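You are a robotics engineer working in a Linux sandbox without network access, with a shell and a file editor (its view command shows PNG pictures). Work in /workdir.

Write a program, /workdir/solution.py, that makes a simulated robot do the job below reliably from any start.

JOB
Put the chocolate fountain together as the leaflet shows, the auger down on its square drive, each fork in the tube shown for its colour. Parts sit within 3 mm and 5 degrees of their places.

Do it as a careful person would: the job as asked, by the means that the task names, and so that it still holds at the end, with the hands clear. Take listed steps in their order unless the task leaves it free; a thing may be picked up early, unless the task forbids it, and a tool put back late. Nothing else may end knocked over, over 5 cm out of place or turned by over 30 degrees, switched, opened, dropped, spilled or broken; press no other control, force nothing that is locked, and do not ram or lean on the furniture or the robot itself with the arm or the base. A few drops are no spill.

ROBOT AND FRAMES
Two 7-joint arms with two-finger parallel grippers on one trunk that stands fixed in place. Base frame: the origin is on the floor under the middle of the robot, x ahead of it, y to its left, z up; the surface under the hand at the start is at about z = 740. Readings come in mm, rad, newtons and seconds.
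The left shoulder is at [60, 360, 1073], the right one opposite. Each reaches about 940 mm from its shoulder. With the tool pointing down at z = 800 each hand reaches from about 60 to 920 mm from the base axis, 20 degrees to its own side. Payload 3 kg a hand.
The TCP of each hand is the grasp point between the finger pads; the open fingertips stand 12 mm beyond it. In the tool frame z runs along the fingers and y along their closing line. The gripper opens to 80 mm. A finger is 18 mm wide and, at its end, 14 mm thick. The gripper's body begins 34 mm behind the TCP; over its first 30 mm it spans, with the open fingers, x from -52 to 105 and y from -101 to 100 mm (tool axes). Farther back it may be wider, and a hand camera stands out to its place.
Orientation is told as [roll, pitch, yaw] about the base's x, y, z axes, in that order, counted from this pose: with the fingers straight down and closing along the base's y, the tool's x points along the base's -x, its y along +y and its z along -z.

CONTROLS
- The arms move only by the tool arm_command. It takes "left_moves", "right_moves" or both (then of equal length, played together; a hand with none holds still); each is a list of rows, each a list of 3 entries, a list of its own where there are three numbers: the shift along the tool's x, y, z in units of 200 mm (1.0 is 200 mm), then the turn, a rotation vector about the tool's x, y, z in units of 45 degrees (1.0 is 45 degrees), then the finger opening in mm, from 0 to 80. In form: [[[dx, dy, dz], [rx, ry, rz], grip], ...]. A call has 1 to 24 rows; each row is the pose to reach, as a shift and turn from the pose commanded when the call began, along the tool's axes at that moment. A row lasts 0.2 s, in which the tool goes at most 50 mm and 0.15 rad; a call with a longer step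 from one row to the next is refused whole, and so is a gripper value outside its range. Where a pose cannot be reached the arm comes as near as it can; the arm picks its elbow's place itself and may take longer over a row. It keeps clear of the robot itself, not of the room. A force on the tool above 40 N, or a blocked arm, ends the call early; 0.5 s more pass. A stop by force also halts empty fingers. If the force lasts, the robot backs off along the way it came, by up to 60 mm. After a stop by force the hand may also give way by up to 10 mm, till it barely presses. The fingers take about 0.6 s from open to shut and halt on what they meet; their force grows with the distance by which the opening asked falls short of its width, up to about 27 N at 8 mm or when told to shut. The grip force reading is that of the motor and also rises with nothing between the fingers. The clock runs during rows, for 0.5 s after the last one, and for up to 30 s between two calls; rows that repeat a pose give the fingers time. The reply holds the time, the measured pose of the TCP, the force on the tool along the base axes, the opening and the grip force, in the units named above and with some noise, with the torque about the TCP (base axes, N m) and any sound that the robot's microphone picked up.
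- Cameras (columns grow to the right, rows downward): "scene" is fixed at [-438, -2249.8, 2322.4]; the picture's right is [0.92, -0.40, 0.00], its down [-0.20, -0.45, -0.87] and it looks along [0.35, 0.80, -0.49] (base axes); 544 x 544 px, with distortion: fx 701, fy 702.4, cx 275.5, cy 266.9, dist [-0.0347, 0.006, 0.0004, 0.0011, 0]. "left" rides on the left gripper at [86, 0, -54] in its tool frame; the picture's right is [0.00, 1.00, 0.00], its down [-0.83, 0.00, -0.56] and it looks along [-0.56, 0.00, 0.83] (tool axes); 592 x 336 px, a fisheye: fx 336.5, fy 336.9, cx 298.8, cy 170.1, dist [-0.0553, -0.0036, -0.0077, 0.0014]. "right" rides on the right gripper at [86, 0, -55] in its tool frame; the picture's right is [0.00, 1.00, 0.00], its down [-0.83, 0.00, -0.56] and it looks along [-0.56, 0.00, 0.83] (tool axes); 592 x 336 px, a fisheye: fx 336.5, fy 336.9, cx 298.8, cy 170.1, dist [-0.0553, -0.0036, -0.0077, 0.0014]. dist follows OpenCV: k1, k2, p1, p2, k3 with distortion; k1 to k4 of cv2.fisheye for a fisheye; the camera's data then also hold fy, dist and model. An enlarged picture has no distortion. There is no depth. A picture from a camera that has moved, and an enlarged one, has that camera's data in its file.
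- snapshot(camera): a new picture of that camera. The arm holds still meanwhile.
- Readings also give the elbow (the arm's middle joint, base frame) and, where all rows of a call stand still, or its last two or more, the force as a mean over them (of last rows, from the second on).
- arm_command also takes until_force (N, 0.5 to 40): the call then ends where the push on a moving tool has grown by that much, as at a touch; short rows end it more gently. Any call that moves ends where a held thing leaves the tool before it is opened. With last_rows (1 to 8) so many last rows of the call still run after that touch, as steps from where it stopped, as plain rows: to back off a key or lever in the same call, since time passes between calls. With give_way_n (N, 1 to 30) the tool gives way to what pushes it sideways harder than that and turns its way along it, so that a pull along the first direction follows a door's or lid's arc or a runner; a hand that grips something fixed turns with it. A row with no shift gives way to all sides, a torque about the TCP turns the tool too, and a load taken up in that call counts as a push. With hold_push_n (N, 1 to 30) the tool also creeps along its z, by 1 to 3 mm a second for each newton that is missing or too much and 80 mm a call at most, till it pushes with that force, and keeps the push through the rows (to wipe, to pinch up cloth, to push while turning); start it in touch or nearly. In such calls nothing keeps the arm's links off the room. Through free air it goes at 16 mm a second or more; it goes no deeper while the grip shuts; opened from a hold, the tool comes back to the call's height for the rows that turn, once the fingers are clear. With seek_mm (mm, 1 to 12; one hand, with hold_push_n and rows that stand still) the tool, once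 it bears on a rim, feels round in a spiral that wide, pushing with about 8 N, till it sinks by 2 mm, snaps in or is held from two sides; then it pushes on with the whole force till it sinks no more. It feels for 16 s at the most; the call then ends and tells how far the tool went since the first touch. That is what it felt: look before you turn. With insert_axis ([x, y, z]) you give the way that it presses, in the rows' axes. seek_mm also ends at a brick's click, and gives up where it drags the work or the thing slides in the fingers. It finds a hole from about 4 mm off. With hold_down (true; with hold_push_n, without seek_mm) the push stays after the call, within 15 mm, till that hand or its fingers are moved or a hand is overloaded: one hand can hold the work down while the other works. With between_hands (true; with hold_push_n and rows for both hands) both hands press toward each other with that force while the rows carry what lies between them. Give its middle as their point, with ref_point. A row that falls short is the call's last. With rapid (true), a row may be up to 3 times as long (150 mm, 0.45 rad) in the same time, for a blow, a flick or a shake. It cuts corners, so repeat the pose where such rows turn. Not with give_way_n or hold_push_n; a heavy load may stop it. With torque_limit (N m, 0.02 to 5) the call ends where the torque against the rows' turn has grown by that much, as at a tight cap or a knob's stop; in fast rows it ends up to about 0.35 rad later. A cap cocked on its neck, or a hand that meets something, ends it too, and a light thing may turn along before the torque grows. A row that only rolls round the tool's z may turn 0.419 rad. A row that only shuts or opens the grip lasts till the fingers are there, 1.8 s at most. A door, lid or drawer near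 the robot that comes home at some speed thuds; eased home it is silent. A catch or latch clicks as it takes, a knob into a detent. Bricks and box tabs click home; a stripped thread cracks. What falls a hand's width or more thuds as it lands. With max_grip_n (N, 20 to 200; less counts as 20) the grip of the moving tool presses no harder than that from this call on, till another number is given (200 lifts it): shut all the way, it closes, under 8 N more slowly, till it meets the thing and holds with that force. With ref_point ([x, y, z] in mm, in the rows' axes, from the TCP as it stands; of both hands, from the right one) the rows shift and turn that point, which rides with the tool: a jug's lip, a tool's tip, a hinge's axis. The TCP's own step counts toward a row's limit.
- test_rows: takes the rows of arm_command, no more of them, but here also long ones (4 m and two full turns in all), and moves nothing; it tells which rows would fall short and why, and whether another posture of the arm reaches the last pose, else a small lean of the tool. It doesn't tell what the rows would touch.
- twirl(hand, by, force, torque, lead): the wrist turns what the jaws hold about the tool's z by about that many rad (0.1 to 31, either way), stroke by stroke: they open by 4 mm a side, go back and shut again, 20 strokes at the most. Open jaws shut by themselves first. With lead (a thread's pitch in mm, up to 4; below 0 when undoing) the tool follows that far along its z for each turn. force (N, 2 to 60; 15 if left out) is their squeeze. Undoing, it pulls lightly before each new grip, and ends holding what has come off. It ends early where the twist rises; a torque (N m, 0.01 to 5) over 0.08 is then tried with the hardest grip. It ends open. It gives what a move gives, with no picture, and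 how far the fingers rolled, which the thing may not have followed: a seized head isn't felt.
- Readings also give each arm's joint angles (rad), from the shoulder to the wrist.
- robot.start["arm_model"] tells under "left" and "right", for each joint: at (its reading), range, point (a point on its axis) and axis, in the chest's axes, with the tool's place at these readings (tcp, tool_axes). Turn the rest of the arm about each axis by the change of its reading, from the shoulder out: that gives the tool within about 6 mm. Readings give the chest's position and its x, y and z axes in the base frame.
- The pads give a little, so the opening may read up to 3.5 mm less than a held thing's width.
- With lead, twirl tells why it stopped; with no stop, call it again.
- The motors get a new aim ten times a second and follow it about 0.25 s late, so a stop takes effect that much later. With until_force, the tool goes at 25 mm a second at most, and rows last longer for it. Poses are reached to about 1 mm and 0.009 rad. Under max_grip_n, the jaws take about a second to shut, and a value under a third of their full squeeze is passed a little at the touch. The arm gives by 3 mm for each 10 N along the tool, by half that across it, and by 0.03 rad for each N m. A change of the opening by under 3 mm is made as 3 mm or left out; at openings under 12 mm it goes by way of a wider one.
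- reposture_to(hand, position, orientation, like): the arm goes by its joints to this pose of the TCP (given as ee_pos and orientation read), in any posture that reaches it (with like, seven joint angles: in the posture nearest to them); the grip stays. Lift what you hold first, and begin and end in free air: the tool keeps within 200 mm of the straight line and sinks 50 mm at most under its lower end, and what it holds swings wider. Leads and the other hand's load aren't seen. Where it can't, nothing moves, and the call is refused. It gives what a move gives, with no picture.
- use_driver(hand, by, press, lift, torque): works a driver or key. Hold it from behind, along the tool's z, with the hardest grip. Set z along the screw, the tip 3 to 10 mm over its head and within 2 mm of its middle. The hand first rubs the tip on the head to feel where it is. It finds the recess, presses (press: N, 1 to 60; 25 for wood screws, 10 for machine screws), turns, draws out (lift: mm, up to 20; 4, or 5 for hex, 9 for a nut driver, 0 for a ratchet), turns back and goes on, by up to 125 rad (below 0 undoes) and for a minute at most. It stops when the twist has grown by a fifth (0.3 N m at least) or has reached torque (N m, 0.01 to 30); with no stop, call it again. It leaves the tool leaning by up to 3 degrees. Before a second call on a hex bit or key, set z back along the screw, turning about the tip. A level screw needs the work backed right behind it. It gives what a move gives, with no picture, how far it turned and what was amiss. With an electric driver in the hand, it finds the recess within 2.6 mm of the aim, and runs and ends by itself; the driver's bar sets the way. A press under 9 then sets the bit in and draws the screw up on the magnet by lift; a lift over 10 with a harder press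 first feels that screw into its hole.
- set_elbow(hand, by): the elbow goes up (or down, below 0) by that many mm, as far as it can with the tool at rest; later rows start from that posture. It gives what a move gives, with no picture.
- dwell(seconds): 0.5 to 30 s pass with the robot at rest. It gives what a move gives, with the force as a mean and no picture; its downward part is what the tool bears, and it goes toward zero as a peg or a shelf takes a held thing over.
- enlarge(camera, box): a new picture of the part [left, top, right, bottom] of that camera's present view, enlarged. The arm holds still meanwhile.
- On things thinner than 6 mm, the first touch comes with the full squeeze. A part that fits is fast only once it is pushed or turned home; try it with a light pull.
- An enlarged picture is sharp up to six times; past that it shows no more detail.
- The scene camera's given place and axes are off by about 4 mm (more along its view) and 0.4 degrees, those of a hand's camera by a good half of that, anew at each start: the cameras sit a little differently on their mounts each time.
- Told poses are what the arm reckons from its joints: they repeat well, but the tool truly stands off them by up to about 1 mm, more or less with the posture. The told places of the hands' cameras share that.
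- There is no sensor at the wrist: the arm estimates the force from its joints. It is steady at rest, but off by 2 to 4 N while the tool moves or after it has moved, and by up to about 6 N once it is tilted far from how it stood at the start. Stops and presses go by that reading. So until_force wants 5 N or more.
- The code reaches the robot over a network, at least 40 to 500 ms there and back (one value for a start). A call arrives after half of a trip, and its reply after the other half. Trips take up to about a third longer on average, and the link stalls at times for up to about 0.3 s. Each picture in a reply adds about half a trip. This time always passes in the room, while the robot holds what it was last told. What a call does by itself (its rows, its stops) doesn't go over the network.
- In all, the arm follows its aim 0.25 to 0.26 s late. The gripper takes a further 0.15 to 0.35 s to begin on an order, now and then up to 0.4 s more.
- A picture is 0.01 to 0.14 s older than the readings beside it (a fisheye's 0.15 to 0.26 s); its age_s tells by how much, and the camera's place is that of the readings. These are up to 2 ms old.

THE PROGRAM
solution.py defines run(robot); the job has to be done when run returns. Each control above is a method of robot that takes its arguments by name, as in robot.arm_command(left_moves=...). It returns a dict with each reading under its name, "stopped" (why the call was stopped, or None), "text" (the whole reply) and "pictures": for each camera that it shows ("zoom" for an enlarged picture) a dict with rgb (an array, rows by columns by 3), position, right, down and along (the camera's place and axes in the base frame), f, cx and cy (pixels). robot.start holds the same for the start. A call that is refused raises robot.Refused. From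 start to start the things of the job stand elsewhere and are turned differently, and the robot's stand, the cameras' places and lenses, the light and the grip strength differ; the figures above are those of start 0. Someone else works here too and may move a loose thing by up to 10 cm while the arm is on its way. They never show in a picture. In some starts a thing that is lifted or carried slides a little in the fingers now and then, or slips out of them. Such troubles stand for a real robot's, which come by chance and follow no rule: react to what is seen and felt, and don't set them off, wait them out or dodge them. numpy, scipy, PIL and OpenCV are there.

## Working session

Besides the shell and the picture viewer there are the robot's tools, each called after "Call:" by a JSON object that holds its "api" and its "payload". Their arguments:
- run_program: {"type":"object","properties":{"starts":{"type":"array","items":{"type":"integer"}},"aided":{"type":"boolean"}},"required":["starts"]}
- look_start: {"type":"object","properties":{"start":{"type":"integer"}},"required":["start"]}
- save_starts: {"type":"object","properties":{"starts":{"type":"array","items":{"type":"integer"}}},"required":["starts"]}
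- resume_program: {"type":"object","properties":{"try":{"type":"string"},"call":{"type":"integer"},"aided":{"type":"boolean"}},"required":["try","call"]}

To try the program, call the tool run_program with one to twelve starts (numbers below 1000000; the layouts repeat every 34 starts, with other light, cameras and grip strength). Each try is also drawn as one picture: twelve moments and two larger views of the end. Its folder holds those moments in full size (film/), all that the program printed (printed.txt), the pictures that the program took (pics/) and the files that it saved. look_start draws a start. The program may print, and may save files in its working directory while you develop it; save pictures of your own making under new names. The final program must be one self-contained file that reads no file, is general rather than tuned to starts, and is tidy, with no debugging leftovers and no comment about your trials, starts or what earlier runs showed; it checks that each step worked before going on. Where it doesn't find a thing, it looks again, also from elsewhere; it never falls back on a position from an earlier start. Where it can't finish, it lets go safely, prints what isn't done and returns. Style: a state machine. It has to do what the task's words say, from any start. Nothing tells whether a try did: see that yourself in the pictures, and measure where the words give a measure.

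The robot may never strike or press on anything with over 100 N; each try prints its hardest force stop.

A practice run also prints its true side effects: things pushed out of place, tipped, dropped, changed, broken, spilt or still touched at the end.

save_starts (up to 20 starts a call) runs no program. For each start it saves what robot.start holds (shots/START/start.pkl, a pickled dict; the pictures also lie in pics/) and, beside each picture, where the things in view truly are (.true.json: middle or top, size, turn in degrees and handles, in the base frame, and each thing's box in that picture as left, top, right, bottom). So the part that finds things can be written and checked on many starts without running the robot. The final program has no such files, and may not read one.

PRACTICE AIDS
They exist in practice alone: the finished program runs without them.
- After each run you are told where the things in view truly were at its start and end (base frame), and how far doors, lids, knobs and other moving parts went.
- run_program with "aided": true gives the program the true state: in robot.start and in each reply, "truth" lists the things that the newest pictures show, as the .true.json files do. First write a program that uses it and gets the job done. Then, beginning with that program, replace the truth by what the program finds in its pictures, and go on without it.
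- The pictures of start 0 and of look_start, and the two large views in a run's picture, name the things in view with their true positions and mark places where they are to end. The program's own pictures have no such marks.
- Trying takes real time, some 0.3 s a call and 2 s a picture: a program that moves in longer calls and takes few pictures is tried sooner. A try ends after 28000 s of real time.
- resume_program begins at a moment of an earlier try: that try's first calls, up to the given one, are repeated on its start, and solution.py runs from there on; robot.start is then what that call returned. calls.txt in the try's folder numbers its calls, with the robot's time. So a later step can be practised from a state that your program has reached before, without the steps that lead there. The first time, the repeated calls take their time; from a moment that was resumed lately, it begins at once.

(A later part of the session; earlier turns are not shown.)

Call:
{"api": "run_program", "payload": {"starts": [301,302,303,304,305,306,307,308,309,310,311,312], "aided": true}}

```text
start 301: the program ran to its end; ended at 1197 s after 770 calls; force stops 0; side effects: none; picture: runs/033_start301/film.png
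truly, at the start (base frame, mm): fountain base middle [525.0, 25.0, 797.0], turned 5.0 degrees; fountain basin middle [558.0, 270.0, 760.0], turned 9.0 degrees; riser tube middle [874.0, -229.0, 774.0], turned -159.0 degrees; large tier middle [507.0, 479.0, 758.0], turned 84.0 degrees; riser tube middle [727.0, -355.0, 774.0], turned 158.0 degrees; medium tier middle [800.0, 428.0, 757.0], turned 176.0 degrees; riser tube middle [383.0, -141.0, 774.0], turned 135.0 degrees; small tier middle [746.0, 169.0, 756.0], turned -23.0 degrees; fountain crown middle [749.0, -5.0, 756.0], turned 39.0 degrees; auger middle [727.0, 293.0, 850.0], turned -125.0 degrees; dipping fork middle [642.0, -232.0, 760.0], turned -85.0 degrees; dipping fork middle [636.0, -161.0, 760.0], turned -85.0 degrees; dipping fork middle [645.0, -268.0, 760.0], turned -85.0 degrees; dipping fork middle [639.0, -196.0, 760.0], turned -85.0 degrees; narrow pot middle [727.0, 293.0, 777.0], turned -125.0 degrees; fork rest middle [629.0, -215.0, 749.0], turned -85.0 degrees
truly, at the end (base frame, mm): fountain base middle [525.0, 25.0, 797.0], turned 5.0 degrees; fountain basin middle [493.0, 24.0, 845.0], turned -21.0 degrees; riser tube middle [494.0, 24.0, 987.0], turned -129.0 degrees; large tier middle [493.0, 23.0, 879.0], turned 33.0 degrees; riser tube middle [494.0, 24.0, 931.0], turned 180.0 degrees; medium tier middle [494.0, 24.0, 936.0], turned 86.0 degrees; riser tube middle [493.0, 23.0, 876.0], turned 172.0 degrees; small tier middle [493.0, 23.0, 993.0], turned -31.0 degrees; fountain crown middle [494.0, 23.0, 1025.0], turned 128.0 degrees; auger middle [492.0, 24.0, 941.0], turned 7.0 degrees; dipping fork middle [625.0, -23.0, 832.0], turned 94.0 degrees; dipping fork middle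 [620.0, 14.0, 832.0], turned 94.0 degrees; dipping fork middle [617.0, 52.0, 832.0], turned 95.0 degrees; dipping fork middle [614.0, 90.0, 832.0], turned 94.0 degrees; door slab middle [531.0, -495.0, 774.0], turned -90.0 degrees; side wall middle [573.0, -495.0, 776.0], turned -90.0 degrees
END progress 13 troubles {2: 1} calls 770 cpu 104 t 1197.1

start 302: the program ran to its end; ended at 1710 s after 912 calls; force stops 0; side effects: none; picture: runs/033_start302/film.png
truly, at the start (base frame, mm): fountain base middle [641.0, 55.0, 797.0], turned -92.0 degrees; fountain basin middle [437.0, 305.0, 760.0], turned 78.0 degrees; riser tube middle [650.0, 236.0, 774.0], turned -149.0 degrees; large tier middle [597.0, 529.0, 758.0], turned -78.0 degrees; riser tube middle [639.0, -312.0, 774.0], turned 165.0 degrees; medium tier middle [832.0, 494.0, 757.0], turned -134.0 degrees; riser tube middle [751.0, -296.0, 774.0], turned 126.0 degrees; small tier middle [747.0, 265.0, 756.0], turned -97.0 degrees; fountain crown middle [816.0, 143.0, 756.0], turned -57.0 degrees; auger middle [721.0, 366.0, 850.0], turned -86.0 degrees; dipping fork middle [675.0, -177.0, 760.0], turned -91.0 degrees; dipping fork middle [676.0, -105.0, 760.0], turned -91.0 degrees; dipping fork middle [674.0, -213.0, 760.0], turned -91.0 degrees; dipping fork middle [675.0, -141.0, 760.0], turned -91.0 degrees; fork rest middle [663.0, -158.0, 749.0], turned -91.0 degrees; narrow pot middle [721.0, 366.0, 777.0], turned -86.0 degrees
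truly, at the end (base frame, mm): fountain base middle [641.0, 55.0, 797.0], turned -92.0 degrees; fountain basin middle [643.0, 88.0, 845.0], turned 53.0 degrees; large tier middle [644.0, 87.0, 879.0], turned -155.0 degrees; riser tube middle [643.0, 88.0, 987.0], turned -98.0 degrees; medium tier middle [644.0, 88.0, 936.0], turned 106.0 degrees; riser tube middle [644.0, 88.0, 931.0], turned 126.0 degrees; small tier middle [643.0, 88.0, 993.0], turned -8.0 degrees; fountain crown middle [643.0, 87.0, 1025.0], turned -58.0 degrees; auger middle [643.0, 88.0, 941.0], turned -1.0 degrees; dipping fork middle [582.0, -34.0, 832.0], turned -2.0 degrees; dipping fork middle [620.0, -37.0, 832.0], turned -2.0 degrees; dipping fork middle [657.0, -38.0, 832.0], turned -2.0 degrees; dipping fork middle [695.0, -40.0, 832.0], turned -22.0 degrees; door slab middle [581.0, -445.0, 774.0], turned -90.0 degrees; side wall middle [623.0, -445.0, 776.0], turned -90.0 degrees
END progress 13 troubles {0: 1, 7: 2} calls 912 cpu 211 t 1709.7

start 303: the program ran to its end; ended at 1864 s after 1007 calls; force stops 0; side effects: none; picture: runs/033_start303/film.png
truly, at the start (base frame, mm): fountain base middle [630.0, -34.0, 797.0], turned 1.0 degrees; fountain basin middle [561.0, 219.0, 760.0], turned -31.0 degrees; riser tube middle [808.0, 13.0, 774.0], turned 37.0 degrees; large tier middle [551.0, 472.0, 758.0], turned 85.0 degrees; riser tube middle [819.0, -79.0, 774.0], turned 136.0 degrees; medium tier middle [874.0, 421.0, 757.0], turned 162.0 degrees; riser tube middle [727.0, -373.0, 774.0], turned -108.0 degrees; small tier middle [794.0, 167.0, 756.0], turned -99.0 degrees; fountain crown middle [875.0, -239.0, 756.0], turned -67.0 degrees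; auger middle [800.0, 287.0, 850.0], turned -104.0 degrees; dipping fork middle [699.0, -272.0, 760.0], turned -91.0 degrees; dipping fork middle [701.0, -200.0, 760.0], turned -91.0 degrees; dipping fork middle [699.0, -308.0, 760.0], turned -91.0 degrees; dipping fork middle [700.0, -236.0, 760.0], turned -91.0 degrees; fork rest middle [688.0, -254.0, 749.0], turned -91.0 degrees; side wall middle [623.0, -495.0, 776.0], turned -90.0 degrees
truly, at the end (base frame, mm): fountain base middle [630.0, -34.0, 797.0], turned 1.0 degrees; fountain basin middle [596.0, -33.0, 845.0], turned -55.0 degrees; large tier middle [597.0, -33.0, 879.0], turned 3.0 degrees; medium tier middle [597.0, -33.0, 936.0], turned 5.0 degrees; riser tube middle [597.0, -34.0, 987.0], turned 12.0 degrees; small tier middle [597.0, -34.0, 993.0], turned -99.0 degrees; fountain crown middle [596.0, -33.0, 1025.0], turned 135.0 degrees; auger middle [596.0, -33.0, 941.0], turned -176.0 degrees; dipping fork middle [723.0, -88.0, 832.0], turned 91.0 degrees; dipping fork middle [723.0, -51.0, 832.0], turned 91.0 degrees; dipping fork middle [723.0, -13.0, 832.0], turned 91.0 degrees; dipping fork middle [722.0, 25.0, 832.0], turned 91.0 degrees; door slab middle [581.0, -495.0, 774.0], turned -90.0 degrees; side wall middle [623.0, -495.0, 776.0], turned -90.0 degrees
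END progress 13 troubles {0: 1, 1: 1, 7: 1} calls 1007 cpu 179 t 1864.0

start 304: the program ran to its end; ended at 2086 s after 1175 calls; force stops 0; side effects: none; picture: runs/033_start304/film.png
truly, at the start (base frame, mm): fountain base middle [576.0, 36.0, 797.0], turned -96.0 degrees; fountain basin middle [474.0, 312.0, 760.0], turned -77.0 degrees; riser tube middle [680.0, -289.0, 774.0], turned 74.0 degrees; large tier middle [643.0, 559.0, 758.0], turned -125.0 degrees; riser tube middle [715.0, -150.0, 774.0], turned 175.0 degrees; medium tier middle [883.0, 505.0, 757.0], turned -161.0 degrees; riser tube middle [756.0, -242.0, 774.0], turned -25.0 degrees; small tier middle [709.0, 228.0, 756.0], turned -73.0 degrees; fountain crown middle [736.0, 71.0, 756.0], turned -35.0 degrees; auger middle [763.0, 372.0, 850.0], turned -78.0 degrees; dipping fork middle [515.0, -213.0, 760.0], turned -68.0 degrees; dipping fork middle [489.0, -146.0, 760.0], turned -68.0 degrees; dipping fork middle [529.0, -247.0, 760.0], turned -68.0 degrees; dipping fork middle [502.0, -180.0, 760.0], turned -68.0 degrees; fork rest middle [498.0, -201.0, 749.0], turned -68.0 degrees; narrow pot middle [763.0, 372.0, 777.0], turned -78.0 degrees
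truly, at the end (base frame, mm): fountain base middle [576.0, 36.0, 797.0], turned -96.0 degrees; fountain basin middle [580.0, 68.0, 845.0], turned -100.0 degrees; riser tube middle [580.0, 67.0, 987.0], turned 83.0 degrees; large tier middle [581.0, 67.0, 879.0], turned 131.0 degrees; medium tier middle [580.0, 67.0, 936.0], turned -64.0 degrees; riser tube middle [580.0, 67.0, 931.0], turned 5.0 degrees; small tier middle [581.0, 67.0, 993.0], turned -96.0 degrees; fountain crown middle [580.0, 68.0, 1025.0], turned 34.0 degrees; auger middle [580.0, 68.0, 941.0], turned 173.0 degrees; dipping fork middle [509.0, -51.0, 832.0], turned -6.0 degrees; dipping fork middle [547.0, -54.0, 832.0], turned -6.0 degrees; dipping fork middle [585.0, -60.0, 832.0], turned -6.0 degrees; dipping fork middle [623.0, -63.0, 832.0], turned -6.0 degrees; door slab middle [531.0, -445.0, 774.0], turned -90.0 degrees; side wall middle [573.0, -445.0, 776.0], turned -90.0 degrees; side wall middle [615.0, -445.0, 776.0], turned -90.0 degrees
END progress 13 troubles {2: 1, 7: 3, 8: 1, 10: 2} calls 1175 cpu 329 t 2086.1

start 305: the program ran to its end; ended at 1228 s after 797 calls; force stops 0; side effects: none; picture: runs/033_start305/film.png
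truly, at the start (base frame, mm): fountain base middle [510.0, 52.0, 797.0], turned 46.0 degrees; fountain basin middle [589.0, 313.0, 760.0], turned -96.0 degrees; riser tube middle [754.0, -74.0, 774.0], turned 170.0 degrees; large tier middle [536.0, 519.0, 758.0], turned -113.0 degrees; riser tube middle [879.0, -175.0, 774.0], turned 146.0 degrees; medium tier middle [854.0, 522.0, 757.0], turned -34.0 degrees; riser tube middle [777.0, -228.0, 774.0], turned -67.0 degrees; small tier middle [723.0, 142.0, 756.0], turned -89.0 degrees; fountain crown middle [726.0, 28.0, 756.0], turned -111.0 degrees; auger middle [753.0, 338.0, 850.0], turned -123.0 degrees; dipping fork middle [588.0, -229.0, 760.0], turned -108.0 degrees; dipping fork middle [611.0, -161.0, 760.0], turned -108.0 degrees; dipping fork middle [577.0, -263.0, 760.0], turned -108.0 degrees; dipping fork middle [599.0, -195.0, 760.0], turned -108.0 degrees; narrow pot middle [753.0, 338.0, 777.0], turned -123.0 degrees; fork rest middle [582.0, -208.0, 749.0], turned -108.0 degrees
truly, at the end (base frame, mm): fountain base middle [510.0, 52.0, 797.0], turned 46.0 degrees; fountain basin middle [487.0, 30.0, 845.0], turned -136.0 degrees; large tier middle [487.0, 29.0, 879.0], turned 164.0 degrees; riser tube middle [487.0, 29.0, 987.0], turned 0.0 degrees; medium tier middle [487.0, 29.0, 936.0], turned 79.0 degrees; riser tube middle [487.0, 29.0, 931.0], turned -30.0 degrees; small tier middle [487.0, 29.0, 993.0], turned -113.0 degrees; fountain crown middle [487.0, 30.0, 1025.0], turned -171.0 degrees; auger middle [486.0, 29.0, 941.0], turned -132.0 degrees; dipping fork middle [618.0, 81.0, 832.0], turned 135.0 degrees; dipping fork middle [590.0, 108.0, 832.0], turned 135.0 degrees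; dipping fork middle [562.0, 133.0, 832.0], turned 151.0 degrees; dipping fork middle [533.0, 159.0, 832.0], turned 136.0 degrees; door slab middle [531.0, -445.0, 774.0], turned -90.0 degrees; side wall middle [573.0, -445.0, 776.0], turned -90.0 degrees; side wall middle [615.0, -445.0, 776.0], turned -90.0 degrees
END progress 13 troubles {0: 1, 7: 1} calls 797 cpu 115 t 1228.3

start 306: the program ran to its end; ended at 1724 s after 955 calls; force stops 0; side effects: none; picture: runs/033_start306/film.png
truly, at the start (base frame, mm): fountain base middle [632.0, -37.0, 797.0], turned 172.0 degrees; fountain basin middle [543.0, 193.0, 760.0], turned -7.0 degrees; riser tube middle [874.0, -337.0, 774.0], turned 44.0 degrees; large tier middle [425.0, 450.0, 758.0], turned -69.0 degrees; riser tube middle [807.0, -140.0, 774.0], turned 0.0 degrees; medium tier middle [860.0, 437.0, 757.0], turned 52.0 degrees; riser tube middle [510.0, -300.0, 774.0], turned -83.0 degrees; small tier middle [793.0, 207.0, 756.0], turned -91.0 degrees; fountain crown middle [723.0, 114.0, 756.0], turned 174.0 degrees; auger middle [718.0, 300.0, 850.0], turned -118.0 degrees; dipping fork middle [667.0, -263.0, 760.0], turned -79.0 degrees; dipping fork middle [652.0, -192.0, 760.0], turned -79.0 degrees; dipping fork middle [674.0, -298.0, 760.0], turned -79.0 degrees; dipping fork middle [659.0, -228.0, 760.0], turned -79.0 degrees; fork rest middle [651.0, -248.0, 749.0], turned -79.0 degrees; narrow pot middle [718.0, 300.0, 777.0], turned -118.0 degrees
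truly, at the end (base frame, mm): fountain base middle [632.0, -37.0, 797.0], turned 172.0 degrees; fountain basin middle [664.0, -43.0, 845.0], turned -14.0 degrees; riser tube middle [664.0, -43.0, 987.0], turned -83.0 degrees; large tier middle [664.0, -44.0, 879.0], turned -94.0 degrees; medium tier middle [664.0, -43.0, 936.0], turned -99.0 degrees; small tier middle [664.0, -43.0, 993.0], turned -59.0 degrees; fountain crown middle [723.0, 114.0, 756.0], turned 174.0 degrees; auger middle [440.0, 330.0, 753.0], turned -60.0 degrees; dipping fork middle [667.0, -263.0, 760.0], turned -79.0 degrees; dipping fork middle [652.0, -192.0, 760.0], turned -79.0 degrees; dipping fork middle [674.0, -298.0, 760.0], turned -79.0 degrees; dipping fork middle [659.0, -228.0, 760.0], turned -79.0 degrees; door slab middle [581.0, -495.0, 774.0], turned -90.0 degrees; side wall middle [623.0, -495.0, 776.0], turned -90.0 degrees
END progress 7 troubles {2: 1, 6: 1, 7: 8} calls 955 cpu 433 t 1724.2

start 307: the program ran to its end; ended at 1297 s after 616 calls; force stops 0; side effects: fountain crown on the floor; picture: runs/033_start307/film.png
truly, at the start (base frame, mm): fountain base middle [607.0, 2.0, 797.0], turned 90.0 degrees; fountain basin middle [635.0, 239.0, 760.0], turned -90.0 degrees; riser tube middle [543.0, -381.0, 774.0], turned 33.0 degrees; large tier middle [563.0, 469.0, 758.0], turned 170.0 degrees; riser tube middle [918.0, -289.0, 774.0], turned 9.0 degrees; medium tier middle [807.0, 507.0, 757.0], turned 56.0 degrees; riser tube middle [406.0, -112.0, 774.0], turned -132.0 degrees; small tier middle [815.0, 351.0, 756.0], turned -179.0 degrees; fountain crown middle [781.0, -56.0, 756.0], turned 34.0 degrees; auger middle [817.0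, 205.0, 850.0], turned -77.0 degrees; dipping fork middle [683.0, -244.0, 760.0], turned -119.0 degrees; dipping fork middle [719.0, -181.0, 760.0], turned -119.0 degrees; dipping fork middle [666.0, -275.0, 760.0], turned -119.0 degrees; dipping fork middle [701.0, -212.0, 760.0], turned -119.0 degrees; narrow pot middle [817.0, 205.0, 777.0], turned -77.0 degrees; fork rest middle [682.0, -222.0, 749.0], turned -119.0 degrees
truly, at the end (base frame, mm): fountain base middle [607.0, 2.0, 797.0], turned 90.0 degrees; fountain basin middle [635.0, 239.0, 760.0], turned -90.0 degrees; riser tube middle [543.0, -381.0, 774.0], turned 33.0 degrees; large tier middle [563.0, 469.0, 758.0], turned 170.0 degrees; riser tube middle [918.0, -289.0, 774.0], turned 9.0 degrees; medium tier middle [807.0, 507.0, 757.0], turned 56.0 degrees; riser tube middle [406.0, -112.0, 774.0], turned -132.0 degrees; small tier middle [815.0, 351.0, 756.0], turned -179.0 degrees; auger middle [817.0, 205.0, 850.0], turned -77.0 degrees; dipping fork middle [683.0, -244.0, 760.0], turned -119.0 degrees; dipping fork middle [719.0, -181.0, 760.0], turned -119.0 degrees; dipping fork middle [666.0, -275.0, 760.0], turned -119.0 degrees; dipping fork middle [701.0, -212.0, 760.0], turned -119.0 degrees; door slab middle [581.0, -495.0, 774.0], turned -90.0 degrees; side wall middle [623.0, -495.0, 776.0], turned -90.0 degrees
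END progress 0 troubles {0: 8} calls 588 cpu 256 t 1296.5

start 308: the program ran to its end; ended at 1743 s after 987 calls; force stops 0; side effects: none; picture: runs/033_start308/film.png
truly, at the start (base frame, mm): fountain base middle [583.0, 9.0, 797.0], turned -100.0 degrees; fountain basin middle [664.0, 275.0, 760.0], turned -104.0 degrees; riser tube middle [791.0, -152.0, 774.0], turned 4.0 degrees; large tier middle [567.0, 496.0, 758.0], turned 146.0 degrees; riser tube middle [530.0, -353.0, 774.0], turned -86.0 degrees; medium tier middle [799.0, 480.0, 757.0], turned 70.0 degrees; riser tube middle [496.0, -195.0, 774.0], turned 69.0 degrees; small tier middle [769.0, 87.0, 756.0], turned -31.0 degrees; fountain crown middle [804.0, -36.0, 756.0], turned -113.0 degrees; auger middle [896.0, 292.0, 850.0], turned -92.0 degrees; dipping fork middle [676.0, -229.0, 760.0], turned -80.0 degrees; dipping fork middle [664.0, -158.0, 760.0], turned -80.0 degrees; dipping fork middle [682.0, -264.0, 760.0], turned -80.0 degrees; dipping fork middle [670.0, -194.0, 760.0], turned -80.0 degrees; fork rest middle [661.0, -213.0, 749.0], turned -80.0 degrees
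truly, at the end (base frame, mm): fountain base middle [584.0, 9.0, 797.0], turned -100.0 degrees; fountain basin middle [591.0, 41.0, 845.0], turned -125.0 degrees; riser tube middle [485.0, 246.0, 782.0], turned 15.0 degrees; large tier middle [482.0, 178.0, 788.0], turned 22.0 degrees; riser tube middle [488.0, 327.0, 769.0], turned 122.0 degrees; medium tier middle [485.0, 255.0, 781.0], turned 57.0 degrees; riser tube middle [486.0, 166.0, 792.0], turned 10.0 degrees; small tier middle [488.0, 335.0, 767.0], turned 168.0 degrees; fountain crown middle [615.0, -59.0, 770.0], turned -25.0 degrees; auger middle [484.0, 258.0, 779.0], turned -151.0 degrees; dipping fork middle [676.0, -229.0, 760.0], turned -80.0 degrees; dipping fork middle [664.0, -158.0, 760.0], turned -80.0 degrees; dipping fork middle [682.0, -264.0, 760.0], turned -80.0 degrees; dipping fork middle [670.0, -194.0, 760.0], turned -80.0 degrees; door slab middle [581.0, -495.0, 774.0], turned -90.0 degrees; side wall middle [623.0, -495.0, 776.0], turned -90.0 degrees
END progress 8 troubles {0: 1, 2: 1, 4: 1, 8: 8} calls 987 cpu 242 t 1742.6

start 309: the program ran to its end; ended at 1511 s after 869 calls; force stops 0; side effects: none; picture: runs/033_start309/film.png
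truly, at the start (base frame, mm): fountain base middle [578.0, 12.0, 797.0], turned 112.0 degrees; fountain basin middle [583.0, 286.0, 760.0], turned -20.0 degrees; riser tube middle [812.0, -123.0, 774.0], turned -109.0 degrees; large tier middle [544.0, 511.0, 758.0], turned -15.0 degrees; riser tube middle [622.0, -378.0, 774.0], turned -32.0 degrees; medium tier middle [804.0, 421.0, 757.0], turned 169.0 degrees; riser tube middle [822.0, -331.0, 774.0], turned -78.0 degrees; small tier middle [771.0, 101.0, 756.0], turned -6.0 degrees; fountain crown middle [807.0, -44.0, 756.0], turned 82.0 degrees; auger middle [771.0, 211.0, 850.0], turned -119.0 degrees; dipping fork middle [678.0, -240.0, 760.0], turned -95.0 degrees; dipping fork middle [683.0, -168.0, 760.0], turned -95.0 degrees; dipping fork middle [675.0, -276.0, 760.0], turned -95.0 degrees; dipping fork middle [681.0, -204.0, 760.0], turned -95.0 degrees; fork rest middle [667.0, -221.0, 749.0], turned -95.0 degrees; narrow pot middle [771.0, 211.0, 777.0], turned -119.0 degrees
truly, at the end (base frame, mm): fountain base middle [578.0, 12.0, 797.0], turned 112.0 degrees; fountain basin middle [588.0, -19.0, 845.0], turned -52.0 degrees; large tier middle [589.0, -19.0, 879.0], turned -134.0 degrees; medium tier middle [589.0, -20.0, 936.0], turned 125.0 degrees; riser tube middle [589.0, -19.0, 987.0], turned -48.0 degrees; small tier middle [589.0, -19.0, 993.0], turned -6.0 degrees; fountain crown middle [588.0, -19.0, 1025.0], turned -70.0 degrees; auger middle [589.0, -19.0, 941.0], turned -66.0 degrees; dipping fork middle [595.0, 120.0, 832.0], turned -158.0 degrees; dipping fork middle [559.0, 107.0, 832.0], turned -158.0 degrees; dipping fork middle [525.0, 92.0, 832.0], turned -158.0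 degrees; dipping fork middle [490.0, 78.0, 832.0], turned -166.0 degrees; door slab middle [581.0, -495.0, 774.0], turned -90.0 degrees; side wall middle [623.0, -495.0, 776.0], turned -90.0 degrees
END progress 13 troubles {0: 1, 9: 1} calls 869 cpu 127 t 1511.3

start 310: the program ran to its end; ended at 2052 s after 1318 calls; force stops 1, the hardest at 40 N; side effects: none; picture: runs/033_start310/film.png
truly, at the start (base frame, mm): fountain base middle [592.0, -1.0, 797.0], turned -106.0 degrees; fountain basin middle [660.0, 257.0, 760.0], turned -88.0 degrees; riser tube middle [866.0, -259.0, 774.0], turned 35.0 degrees; large tier middle [569.0, 462.0, 758.0], turned 29.0 degrees; riser tube middle [775.0, -268.0, 774.0], turned 152.0 degrees; medium tier middle [787.0, 460.0, 757.0], turned 129.0 degrees; riser tube middle [775.0, -187.0, 774.0], turned -110.0 degrees; small tier middle [818.0, 189.0, 756.0], turned -85.0 degrees; fountain crown middle [786.0, 10.0, 756.0], turned 127.0 degrees; auger middle [872.0, 321.0, 850.0], turned -83.0 degrees; dipping fork middle [636.0, -255.0, 760.0], turned -95.0 degrees; dipping fork middle [642.0, -183.0, 760.0], turned -95.0 degrees; dipping fork middle [633.0, -291.0, 760.0], turned -95.0 degrees; dipping fork middle [639.0, -219.0, 760.0], turned -95.0 degrees; fork rest middle [626.0, -236.0, 749.0], turned -95.0 degrees; gable wall middle [707.0, -495.0, 796.0], turned -90.0 degrees
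truly, at the end (base frame, mm): fountain base middle [592.0, -1.0, 797.0], turned -106.0 degrees; fountain basin middle [602.0, 30.0, 845.0], turned -110.0 degrees; riser tube middle [602.0, 30.0, 987.0], turned -106.0 degrees; large tier middle [602.0, 30.0, 879.0], turned -30.0 degrees; medium tier middle [602.0, 30.0, 936.0], turned 76.0 degrees; small tier middle [602.0, 30.0, 993.0], turned -115.0 degrees; fountain crown middle [602.0, 31.0, 1025.0], turned -138.0 degrees; auger middle [602.0, 30.0, 941.0], turned 158.0 degrees; dipping fork middle [514.0, -75.0, 832.0], turned -16.0 degrees; dipping fork middle [549.0, -87.0, 832.0], turned -15.0 degrees; dipping fork middle [585.0, -97.0, 832.0], turned -36.0 degrees; dipping fork middle [622.0, -107.0, 832.0], turned 75.0 degrees; door slab middle [581.0, -495.0, 774.0], turned -90.0 degrees; side wall middle [623.0, -495.0, 776.0], turned -90.0 degrees
END progress 13 troubles {0: 1, 5: 1, 7: 1, 8: 1, 12: 2} calls 1318 cpu 227 t 2052.3

start 311: the program ran to its end; ended at 1137 s after 743 calls; force stops 0; side effects: none; picture: runs/033_start311/film.png
truly, at the start (base frame, mm): fountain base middle [491.0, 51.0, 797.0], turned -160.0 degrees; fountain basin middle [581.0, 307.0, 760.0], turned -98.0 degrees; riser tube middle [754.0, -233.0, 774.0], turned 5.0 degrees; large tier middle [531.0, 517.0, 758.0], turned -84.0 degrees; riser tube middle [565.0, -324.0, 774.0], turned -97.0 degrees; medium tier middle [698.0, 520.0, 757.0], turned -158.0 degrees; riser tube middle [401.0, -133.0, 774.0], turned 180.0 degrees; small tier middle [754.0, 245.0, 756.0], turned 95.0 degrees; fountain crown middle [698.0, -22.0, 756.0], turned -54.0 degrees; auger middle [784.0, 374.0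, 850.0], turned -114.0 degrees; dipping fork middle [630.0, -189.0, 760.0], turned -92.0 degrees; dipping fork middle [633.0, -117.0, 760.0], turned -92.0 degrees; dipping fork middle [628.0, -225.0, 760.0], turned -92.0 degrees; dipping fork middle [631.0, -153.0, 760.0], turned -92.0 degrees; fork rest middle [619.0, -171.0, 749.0], turned -92.0 degrees; narrow pot middle [784.0, 374.0, 777.0], turned -114.0 degrees
truly, at the end (base frame, mm): fountain base middle [491.0, 51.0, 797.0], turned -160.0 degrees; fountain basin middle [523.0, 61.0, 845.0], turned -120.0 degrees; riser tube middle [523.0, 61.0, 932.0], turned 43.0 degrees; large tier middle [523.0, 61.0, 879.0], turned -164.0 degrees; riser tube middle [294.0, -463.0, 763.0], turned -113.0 degrees; medium tier middle [523.0, 61.0, 936.0], turned 130.0 degrees; riser tube middle [523.0, 61.0, 876.0], turned -159.0 degrees; small tier middle [754.0, 245.0, 756.0], turned 95.0 degrees; fountain crown middle [698.0, -22.0, 756.0], turned -54.0 degrees; auger middle [784.0, 374.0, 850.0], turned -114.0 degrees; dipping fork middle [630.0, -190.0, 760.0], turned -91.0 degrees; dipping fork middle [685.0, -214.0, 757.0], turned 83.0 degrees; dipping fork middle [628.0, -227.0, 760.0], turned -94.0 degrees; dipping fork middle [644.0, -167.0, 760.0], turned 93.0 degrees; door slab middle [531.0, -445.0, 774.0], turned -90.0 degrees; side wall middle [573.0, -445.0, 776.0], turned -90.0 degrees
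END progress 5 troubles {5: 8} calls 697 cpu 140 t 1136.8

start 312: the program ran to its end; ended at 1263 s after 738 calls; force stops 0; side effects: none; picture: runs/033_start312/film.png
truly, at the start (base frame, mm): fountain base middle [602.0, 16.0, 797.0], turned -16.0 degrees; fountain basin middle [653.0, 274.0, 760.0], turned -96.0 degrees; riser tube middle [508.0, -201.0, 774.0], turned 113.0 degrees; large tier middle [509.0, 482.0, 758.0], turned 69.0 degrees; riser tube middle [803.0, -104.0, 774.0], turned -3.0 degrees; medium tier middle [872.0, 508.0, 757.0], turned 122.0 degrees; riser tube middle [892.0, -216.0, 774.0], turned 133.0 degrees; small tier middle [819.0, 177.0, 756.0], turned -89.0 degrees; fountain crown middle [802.0, 27.0, 756.0], turned 170.0 degrees; auger middle [842.0, 337.0, 850.0], turned -99.0 degrees; dipping fork middle [665.0, -250.0, 760.0], turned -99.0 degrees; dipping fork middle [677.0, -179.0, 760.0], turned -99.0 degrees; dipping fork middle [660.0, -285.0, 760.0], turned -99.0 degrees; dipping fork middle [671.0, -214.0, 760.0], turned -99.0 degrees; fork rest middle [656.0, -230.0, 749.0], turned -99.0 degrees; gable wall middle [707.0, -495.0, 796.0], turned -90.0 degrees
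truly, at the end (base frame, mm): fountain base middle [602.0, 16.0, 797.0], turned -16.0 degrees; fountain basin middle [570.0, 26.0, 845.0], turned -118.0 degrees; large tier middle [570.0, 26.0, 879.0], turned -15.0 degrees; riser tube middle [569.0, 26.0, 932.0], turned 13.0 degrees; medium tier middle [570.0, 25.0, 936.0], turned -138.0 degrees; riser tube middle [569.0, 26.0, 987.0], turned -8.0 degrees; small tier middle [788.0, 226.0, 768.0], turned -156.0 degrees; fountain crown middle [420.0, 71.0, 756.0], turned -25.0 degrees; auger middle [842.0, 337.0, 850.0], turned -99.0 degrees; dipping fork middle [665.0, -250.0, 760.0], turned -99.0 degrees; dipping fork middle [677.0, -179.0, 760.0], turned -99.0 degrees; dipping fork middle [660.0, -285.0, 760.0], turned -99.0 degrees; dipping fork middle [671.0, -214.0, 760.0], turned -99.0 degrees; door slab middle [581.0, -495.0, 774.0], turned -90.0 degrees; side wall middle [623.0, -495.0, 776.0], turned -90.0 degrees
END progress 6 troubles {1: 1, 6: 8} calls 738 cpu 212 t 1262.8
```

```bash
cd /workdir; grep -n "take seat crown" -A34 runs/033_start308/log.txt | cut -c1-210 | head -60
```

```text
129:[620 t1093] take seat crown right -18 pick[612.7 -58.4 785.3  90.8  -8. ] drop[ 590.8   40.3 1041.1   37.5   -8. ]
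130-   fit#624 crown 0.51 d[-0.3 -0.2  0.2] up[0.6 0. ] ERR[-0.7  0.3 -0.1] tilt0
131-take: the right hand has met something on its way to the crown
132-[626 t1104] recover
133-[628 t1106] resurvey
134-    leads [[882, -90, 756], [613, -58, 765], [542, 110, 765], [665, 97, 765], [655, 41, 860], [557, 97, 860], [557, -16, 860]]
135-[656 t1146] search
136-    locate#668 crown lead[882.5 -90.5 756.5] -> 0.30 [885.9 -89.5 781.8] tilt 97 ERR[272.9 -30.5  11.8] tilt0 cpu 6
137-[683 t1200] search
138-    locate#695 crown lead[612.5 -58.4 765.4] -> 0.61 [612.6 -58.6 769.4] tilt 1 ERR[-0.4  0.4 -0.6] tilt0 cpu 4
139-[700 t1232] sight_tower
140-   fit#704 riser 0.63 d[-0.3  0.7  0. ] up[0. 0.] ERR[-0.5  0.3  0.5] tilt0
141:[704 t1242] take seat crown right -21 pick[612.8 -58.9 783.8 -62.9   1.3] drop[ 589.9   40.7 1040.    37.5    0. ]
142-   fit#710 crown 0.17 d[ 4.1  3.5 -0.2] up[ 0.6 -1.2] ERR[ 3.7  3.9 -0.8] tilt0
143-take: the crown is not where it was
144-[710 t1259] recover
145-[712 t1262] resurvey
146-   SOUND 713 ['heard: thud']
147-    leads [[882, -90, 756], [485, 229, 765], [613, -59, 765], [661, 98, 765], [655, 41, 860], [557, 97, 860], [557, -16, 860]]
148-[741 t1304] search
149-    locate#752 crown lead[882.5 -90.5 756.5] -> 0.35 [876.  -89.2 790.3] tilt 95 ERR[261.  -30.2  20.3] tilt0 cpu 7
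150-[766 t1357] search
151-    locate#776 crown lead[485.3 228.7 765.4] -> 0.15 [484.  230.  765.4] tilt 76 ERR[-131.   289.    -4.6] tilt0 cpu 6
152-[784 t1396] search
153-    locate#797 crown lead[612.6 -58.6 765.4] -> 0.54 [614.3 -58.6 769.7] tilt 1 ERR[-0.7  0.4 -0.3] tilt0 cpu 5
154-[802 t1436] sight_tower
155-   fit#810 riser 0.26 d[-9.4 -0.7 -0. ] up[0. 0.] ERR[  94.5 -126.   195.5] tilt111
156-sight_tower: the riser is not where it was
157-[810 t1456] recover
158-[812 t1459] resurvey
159-[834 t1489] sight_tower
160-   fit#842 riser 0.27 d[-9.6 -0.4  0. ] up[0. 0.] ERR[  94.3 -125.7  195.5] tilt111
161-sight_tower: the riser is not where it was
162-[842 t1508] recover
163-[844 t1511] resurvey
164-[871 t1546] sight_tower
165-   fit#879 riser 0.26 d[-9.9 -0.6 -0. ] up[0. 0.] ERR[  93.9 -125.9  195.5] tilt111
166-sight_tower: the riser is not where it was
167-[879 t1566] recover
168-[881 t1569] resurvey
169-[906 t1603] sight_tower
170-   fit#914 riser 0.26 d[-9.4 -0.7 -0. ] up[0. 0.] ERR[  94.5 -126.   195.5] tilt111
171-sight_tower: the riser is not where it was
172-[914 t1623] recover
173-[916 t1626] resurvey
174-[941 t1660] sight_tower
175-   fit#949 riser 0.27 d[-9.7 -0.4 -0. ] up[0. 0.] ERR[  94.1 -125.7  195.5] tilt111
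```

```bash
cd /workdir && grep -n "take seat auger" -A50 runs/033_start306/log.txt | cut -c1-200 | head -56
```

```text
96:[417 t672] take seat auger left 19 pick[719.  298.  949.4  -7.5 -10. ] drop[ 664.2  -42.9 1040.4  -30.   -10. ]
97-   fit#421 pot 0.52 d[-1.2  1.9  0. ] up[0. 0.] ERR[-0.2 -0.1  0.5] tilt0
98-   fit#421 auger 0.55 d[-0.4  2.3  0.1] up[0.3 0.1] 2nd 0.53 ERR[0.1 0.1 0.6] tilt0 dyaw-2.7
99-[429 t689] seat
100-   SOUND 431 ['heard: thud']
101-   EMULATED SLIP auger [ 692.7  139.7 1061.2] tilt 0
102-seat: the auger has slipped out of the fingers
103-[433 t695] recover
104-[435 t698] resurvey
105-    leads [[655, 125, 754], [693, 139, 754], [635, 87, 754], [736, 21, 754], [683, 6, 754], [729, -43, 860], [632, 13, 860], [632, -99, 860]]
106-[459 t726] search
107-    locate#468 auger lead[654.7 124.9 754. ] -> 0.52 [640.6 104.2 758. ] tilt 87 ERR[-0.4  0.2  1. ] tilt87 cpu 26
108-[475 t760] take aside auger left -4 pick[ 694.2  179.5  753.8 -125.4   13.9] drop[307.5 250.  755.1   0.   17. ]
109-   fit#481 auger 0.61 d[-0. -0.  0.] up-125.5 2nd 0.59 ERR[-2.2 -2.6  1.4] tilt87 dyaw166.8
110-take: the fingers have not caught the auger
111-[489 t809] recover
112-[491 t811] resurvey
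113-    leads [[653, 125, 754], [634, 88, 754], [736, 21, 754], [683, 6, 754], [729, -43, 860], [632, 13, 860], [632, -99, 860]]
114-[516 t844] search
115-    locate#524 auger lead[652.5 125.1 754. ] -> 0.50 [638.6 103.9 758.4] tilt 88 ERR[-0.4 -1.1  1.4] tilt87 cpu 32
116-[532 t877] take aside auger left -5 pick[692.2 179.3 756.6  54.6  18.9] drop[ 347.5  170.   755.1 -180.    17. ]
117-   fit#542 auger 0.60 d[-0. -0.  0.] up-125.2 2nd 0.59 ERR[-0.7 -0.9  1.5] tilt87 dyaw74.8
118-take: the fingers have not caught the auger
119-[550 t935] recover
120-[552 t938] resurvey
121-    leads [[649, 125, 754], [633, 88, 754], [735, 22, 754], [683, 6, 754], [729, -43, 860], [632, 13, 860], [632, -99, 860]]
122-[576 t967] search
123-    locate#584 auger lead[649.4 124.9 754. ] -> 0.51 [637.5 105.9 758.7] tilt 87 ERR[ 0.5 -0.1  1.7] tilt87 cpu 29
124-[592 t1000] take aside auger left -4 pick[ 690.8  181.4  755.3 -147.8   14.1] drop[307.5 250.  755.1   0.   17. ]
125-   fit#597 auger 0.63 d[ 0.5 -0.2  0.3] up-125.1 2nd 0.62 ERR[ 0.7 -0.1  1.6] tilt87 dyaw27.8
126-[604 t1046] put_aside
127-   fit#614 auger 0.05 d[  0.6  -0.4 -10.7] up-0.4 2nd 0.05 ERR[-0.1  2.  -0. ] tilt93 dyaw-38.1
128-   down#616 high -0.1 foot-off [ 0.  -0.2] yaw 0 F[-0.9, -0.5, 0.2]
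129-[618 t1069] sight_tower
130-   fit#626 riser 0.62 d[ 0.7 -0.4  0. ] up[0. 0.] ERR[ 0.9 -0.3  0.5] tilt0
131:[626 t1087] take seat auger left -4 pick[500.5 249.2 755.3   0.   55. ] drop[ 664.2  -42.9 1042.   -22.5  -35. ]
132-   fit#634 auger 0.62 d[ 1.6 -3.3 -0.9] up-1.5 2nd 0.62 ERR[ 0.7 -0.3  1. ] tilt90 dyaw-3.5
133-take: the left hand has met something on its way to the auger
134-[638 t1106] recover
135-[640 t1109] resurvey
136-    leads [[403, 246, 754], [628, 30, 754], [635, -18, 754], [729, -43, 860], [632, 13, 860], [632, -99, 860]]
137-[667 t1141] search
138-    locate#674 auger lead[402.8 245.9 754. ] -> 0.56 [401.6 248.5 753.3] tilt 90 ERR[ 0.6 -0.5  0.3] tilt90 cpu 30
139-[681 t1173] take aside auger left -5 pick[492.1 245.8 753.1  -1.7  10.4] drop[530.5 170.  754.4   0.   10. ]
140-   fit#689 auger 0.58 d[ 0. -0. -0.] up-1.7 2nd 0.58 ERR[ 0.6 -0.2  1.2] tilt90 dyaw-1.9
141-[696 t1226] put_aside
142-   fit#699 auger 0.56 d[ 0.3  0.6 -0.4] up0.3 2nd 0.56 ERR[-0.2 -0.1  0.3] tilt90 dyaw-1.5
143-   down#701 high -0.4 foot-off [0.2 0.4] yaw 0 F[-0.9, 1.6, -1.4]
144-[703 t1235] sight_tower
145-   fit#709 riser 0.62 d[ 0.5 -0.4  0. ] up[0. 0.] ERR[ 0.8 -0.3  0.5] tilt0
146:[709 t1250] take seat auger left -5 pick[540.7 170.6 755.3   0.   55. ] drop[ 664.3  -43.  1042.   -22.5  -35. ]
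147-   fit#718 auger 0.62 d[-0.3  0.7 -0.9] up0.9 2nd 0.61 ERR[-0.1 -0.3  1.1] tilt90 dyaw-1.9
148-take: the left hand has met something on its way to the auger
149-[724 t1273] recover
150-[726 t1276] resurvey
151-    leads [[437, 168, 754], [632, 10, 754], [736, 21, 754], [729, -43, 860], [632, 13, 860], [632, -99, 860]]
```

```bash
cd /workdir && grep -n "take seat small" -m1 -A26 runs/033_start312/log.txt | cut -c1-180 | grep -v "recover\|resurvey"; echo; grep -n "EMULATED SLIP riser" -B4 -A44 runs/033_start311/log.txt | cut -c1-180 | grep -v "recover\|resurvey\|\] search"; echo; grep -n "EMULATED SLIP crown" -B4 -A1 runs/033_start307/log.txt | cut -c1-180; grep -n "STOP" -B3 runs/033_start310/log.txt | cut -c1-220
```

```text
92:[436 t709] take seat small tier left 22 pick[818.  176.5 774.  -15.    0. ] drop[ 569.3   26.  1010.   -30.     0. ]
93-   fit#443 small tier 0.69 d[ 0.8  0.5 -0.2] up[0. 0.] 2nd 0.57 ERR[-0.2  0.   0.3] tilt0
94-[447 t726] seat
95-   SOUND 450 ['heard: thud']
96-   EMULATED SLIP small tier [ 663.1   83.  1075.7] tilt 0
97-seat: the small tier has slipped out of the fingers
100-    leads [[798, 237, 768], [656, -9, 768], [663, 83, 768], [660, 30, 768], [526, 101, 768], [635, 26, 860], [537, 82, 860], [537, -30, 860]]
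101-[477 t767] search
102-    locate#486 small tier lead[797.8 237.3 767.7] -> 0.59 [788.6 226.3 767.5] tilt 119 ERR[ 0.6  0.3 -0.5] tilt119 cpu 6
103-choose: there is no way to take the small tier
106-    leads [[797, 237, 768], [656, -9, 768], [660, 29, 768], [526, 101, 768], [635, 26, 860], [537, 82, 860], [537, -30, 860]]
107-[517 t841] search
108-    locate#526 small tier lead[796.9 237.2 767.7] -> 0.59 [788.3 226.3 768.3] tilt 119 ERR[0.3 0.3 0.3] tilt119 cpu 6
109-choose: there is no way to take the small tier
112-    leads [[798, 237, 768], [657, -9, 768], [660, 28, 768], [526, 102, 768], [635, 26, 860], [537, 82, 860], [537, -30, 860]]
113-[558 t918] search
114-    locate#567 small tier lead[797.5 237.2 767.7] -> 0.58 [788.3 226.1 768. ] tilt 119 ERR[0.3 0.1 0. ] tilt119 cpu 5
115-choose: there is no way to take the small tier
118-    leads [[798, 238, 768], [656, -10, 768], [660, 29, 768], [526, 101, 768], [635, 26, 860], [537, 82, 860], [537, -30, 860]]

63-   fit#253 riser 0.75 d[ 0.2 -0.1  0. ] up[0. 0.] ERR[-0.4 -0.3 -0.5] tilt0
64-[253 t391] take seat riser right 18 pick[ 564.5 -324.5  801.1   75.    17. ] drop[ 522.4   60.8 1014.1   45.    17. ]
65-   fit#258 riser 0.72 d[-0.1 -0.3 -0. ] up[0. 0.] ERR[-0.6 -0.8  0.5] tilt0
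66-[265 t408] seat
67:   EMULATED SLIP riser [ 536.4  -63.9 1005.1] tilt 0
68-seat: the riser has slipped out of the fingers
71-    leads [[326, -452, 774], [721, -216, 762], [611, -172, 762], [537, -64, 762], [555, 147, 762], [588, 61, 860], [490, 117, 860], [490, 4, 860]]
73-    locate#304 riser lead[ 326.  -452.   774.5] -> 0.56 [ 293.3 -462.5  761.5] tilt 89 ERR[-0.7  0.5 -1.5] tilt90 cpu 6
74-[312 t484] sight_tower
75-   go#316 right [ 400. -400. 1150.    0.    0.] off 0.6 swivel -21 slack 89 q[-0.63, -0.76, 0.4, 2.5, 0.28, 1.37, -0.39]
76-   fit#323 riser 0.76 d[ 0.3 -0.3  0. ] up[0. 0.] ERR[ 0.3 -0.7 -0.5] tilt0
77-[323 t510] take seat riser left 7 pick[ 268.  -451.9  761.8 -202.7   47.2] drop[ 523.    60.6 1014.9  -67.5  -42. ]
78-   go#334 left [ 230.8 -436.3 1049.2 -202.7   47.2] off 141.5 swivel -12 slack 49 q[1.07, 0.47, 0.45, 1.58, -0.96, 1.24, -1.3]
79-   go#335 left [ 230.8 -436.3  799.2 -202.7   47.2] off 297.6 swivel -12 slack 37 q[1.07, 0.47, 0.45, 1.58, -0.96, 1.24, -1.3]
80-take: the left hand does not reach its place
83-[374 t584] sight_tower
84-   fit#383 riser 0.75 d[ 0.6 -0.2  0. ] up[0. 0.] ERR[ 0.2 -0.6 -0.5] tilt0
85-[383 t608] take seat riser left 7 pick[ 268.  -451.9  761.8 -202.7   47.2] drop[ 522.7   60.7 1014.9  -67.5  -42. ]
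86-   go#394 left [ 230.8 -436.3 1049.2 -202.7   47.2] off 117.8 swivel -40 slack 49 q[0.69, 0.77, 1.09, 1.49, -1.38, 1.5, -1.24]
87-   go#395 left [ 230.8 -436.3  799.2 -202.7   47.2] off 285.4 swivel -39 slack 37 q[0.69, 0.76, 1.09, 1.49, -1.38, 1.5, -1.24]
88-take: the left hand does not reach its place
90-   go#397 left [ 222.7 -327.  1100.9 -183.7   40.7] off 0.5 swivel -38 slack 94 q[0.72, 0.71, 1.12, 1.47, -1.33, 1.56, -1.25]
92-   go#398 left [ 326.4 -113.4 1110.3 -183.7   40.6] off 1.2 swivel -30 slack 87 q[-0.57, 0.5, 1.96, 2.22, -1.25, 1.28, -1.3]
93-[432 t681] sight_tower
94-   fit#441 riser 0.75 d[ 0.6 -0.5  0. ] up[0. 0.] ERR[ 0.2 -0.8 -0.5] tilt0
95-[441 t704] take seat riser left 7 pick[ 268.  -451.9  761.8 -202.7   47.2] drop[ 522.6   60.7 1014.9  -67.5  -42. ]
96-   go#452 left [ 230.8 -436.3 1049.2 -202.7   47.2] off 117.4 swivel -39 slack 49 q[0.69, 0.76, 1.08, 1.5, -1.38, 1.49, -1.24]
97-   go#453 left [ 230.8 -436.3  799.2 -202.7   47.2] off 285.1 swivel -39 slack 37 q[0.69, 0.76, 1.08, 1.5, -1.38, 1.49, -1.24]
98-take: the left hand does not reach its place
100-   go#455 left [ 223.2 -327.4 1100.8 -183.9   40.9] off 0.9 swivel -38 slack 94 q[0.73, 0.7, 1.11, 1.47, -1.32, 1.56, -1.25]
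102-   go#456 left [ 326.1 -113.8 1110.5 -183.9   40.9] off 1.1 swivel -30 slack 87 q[-0.57, 0.51, 1.96, 2.23, -1.26, 1.28, -1.29]
103-[490 t777] sight_tower
104-   fit#499 riser 0.75 d[ 0.5 -0.4  0. ] up[0. 0.] ERR[ 0.2 -0.8 -0.5] tilt0
105-[499 t802] take seat riser left 7 pick[ 268.  -451.9  761.8 -202.7   47.2] drop[ 522.7   60.6 1014.9  -67.5  -42. ]
106-   go#510 left [ 230.8 -436.3 1049.2 -202.7   47.2] off 117.1 swivel -43 slack 49 q[0.66, 0.81, 1.15, 1.49, -1.43, 1.54, -1.24]
107-   go#511 left [ 230.8 -436.3  799.2 -202.7   47.2] off 284.9 swivel -43 slack 37 q[0.66, 0.81, 1.15, 1.49, -1.43, 1.54, -1.24]
108-take: the left hand does not reach its place
110-   go#513 left [ 223.2 -327.8 1100.5 -183.7   40.7] off 0.9 swivel -42 slack 93 q[0.7, 0.75, 1.18, 1.46, -1.38, 1.61, -1.25]

16-   mounts {'left': [-1.5, -3.69, 4.73, -0.01, 0.16, -0.04], 'right': [0.8, -0.75, 2.62, -0.04, 0.02, 0.04]} [605.6 -30.3 840. ] 90.2890926484278 left 588.0 edge 282.0 far 1067.5
17-[87 t155] take aside crown left 18 pick[ 782.   -56.   773.1 -217.5   17. ] drop[420.  -10.  773.1  22.5  17. ]
18-   fit#99 crown 0.71 d[-1.5  1.   0.1] up[0. 0.] ERR[-0.5  1.   0.6] tilt0
19-[104 t200] put_aside
20:   EMULATED SLIP crown [531.9 -33.4 897.1] tilt 0
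21-   SOUND 111 ['heard: thud, thud, thud']
72-[326 t534] take seat riser right 19 pick[ 864.5 -260.   800.1    7.5   -8. ] drop[ 602.    28.8 1013.1   37.5   -8. ]
73-   fit#331 riser 0.65 d[-0.   0.9 -0.1] up[0. 0.] ERR[-1.5 -0.1  0.4] tilt0
74-[338 t551] seat
75:   STOP 340 stopped in row 7 (right hand): the held thing left the tool; the commanded pose is now the measured one [[738.6, -122.8, 868.1]]
```

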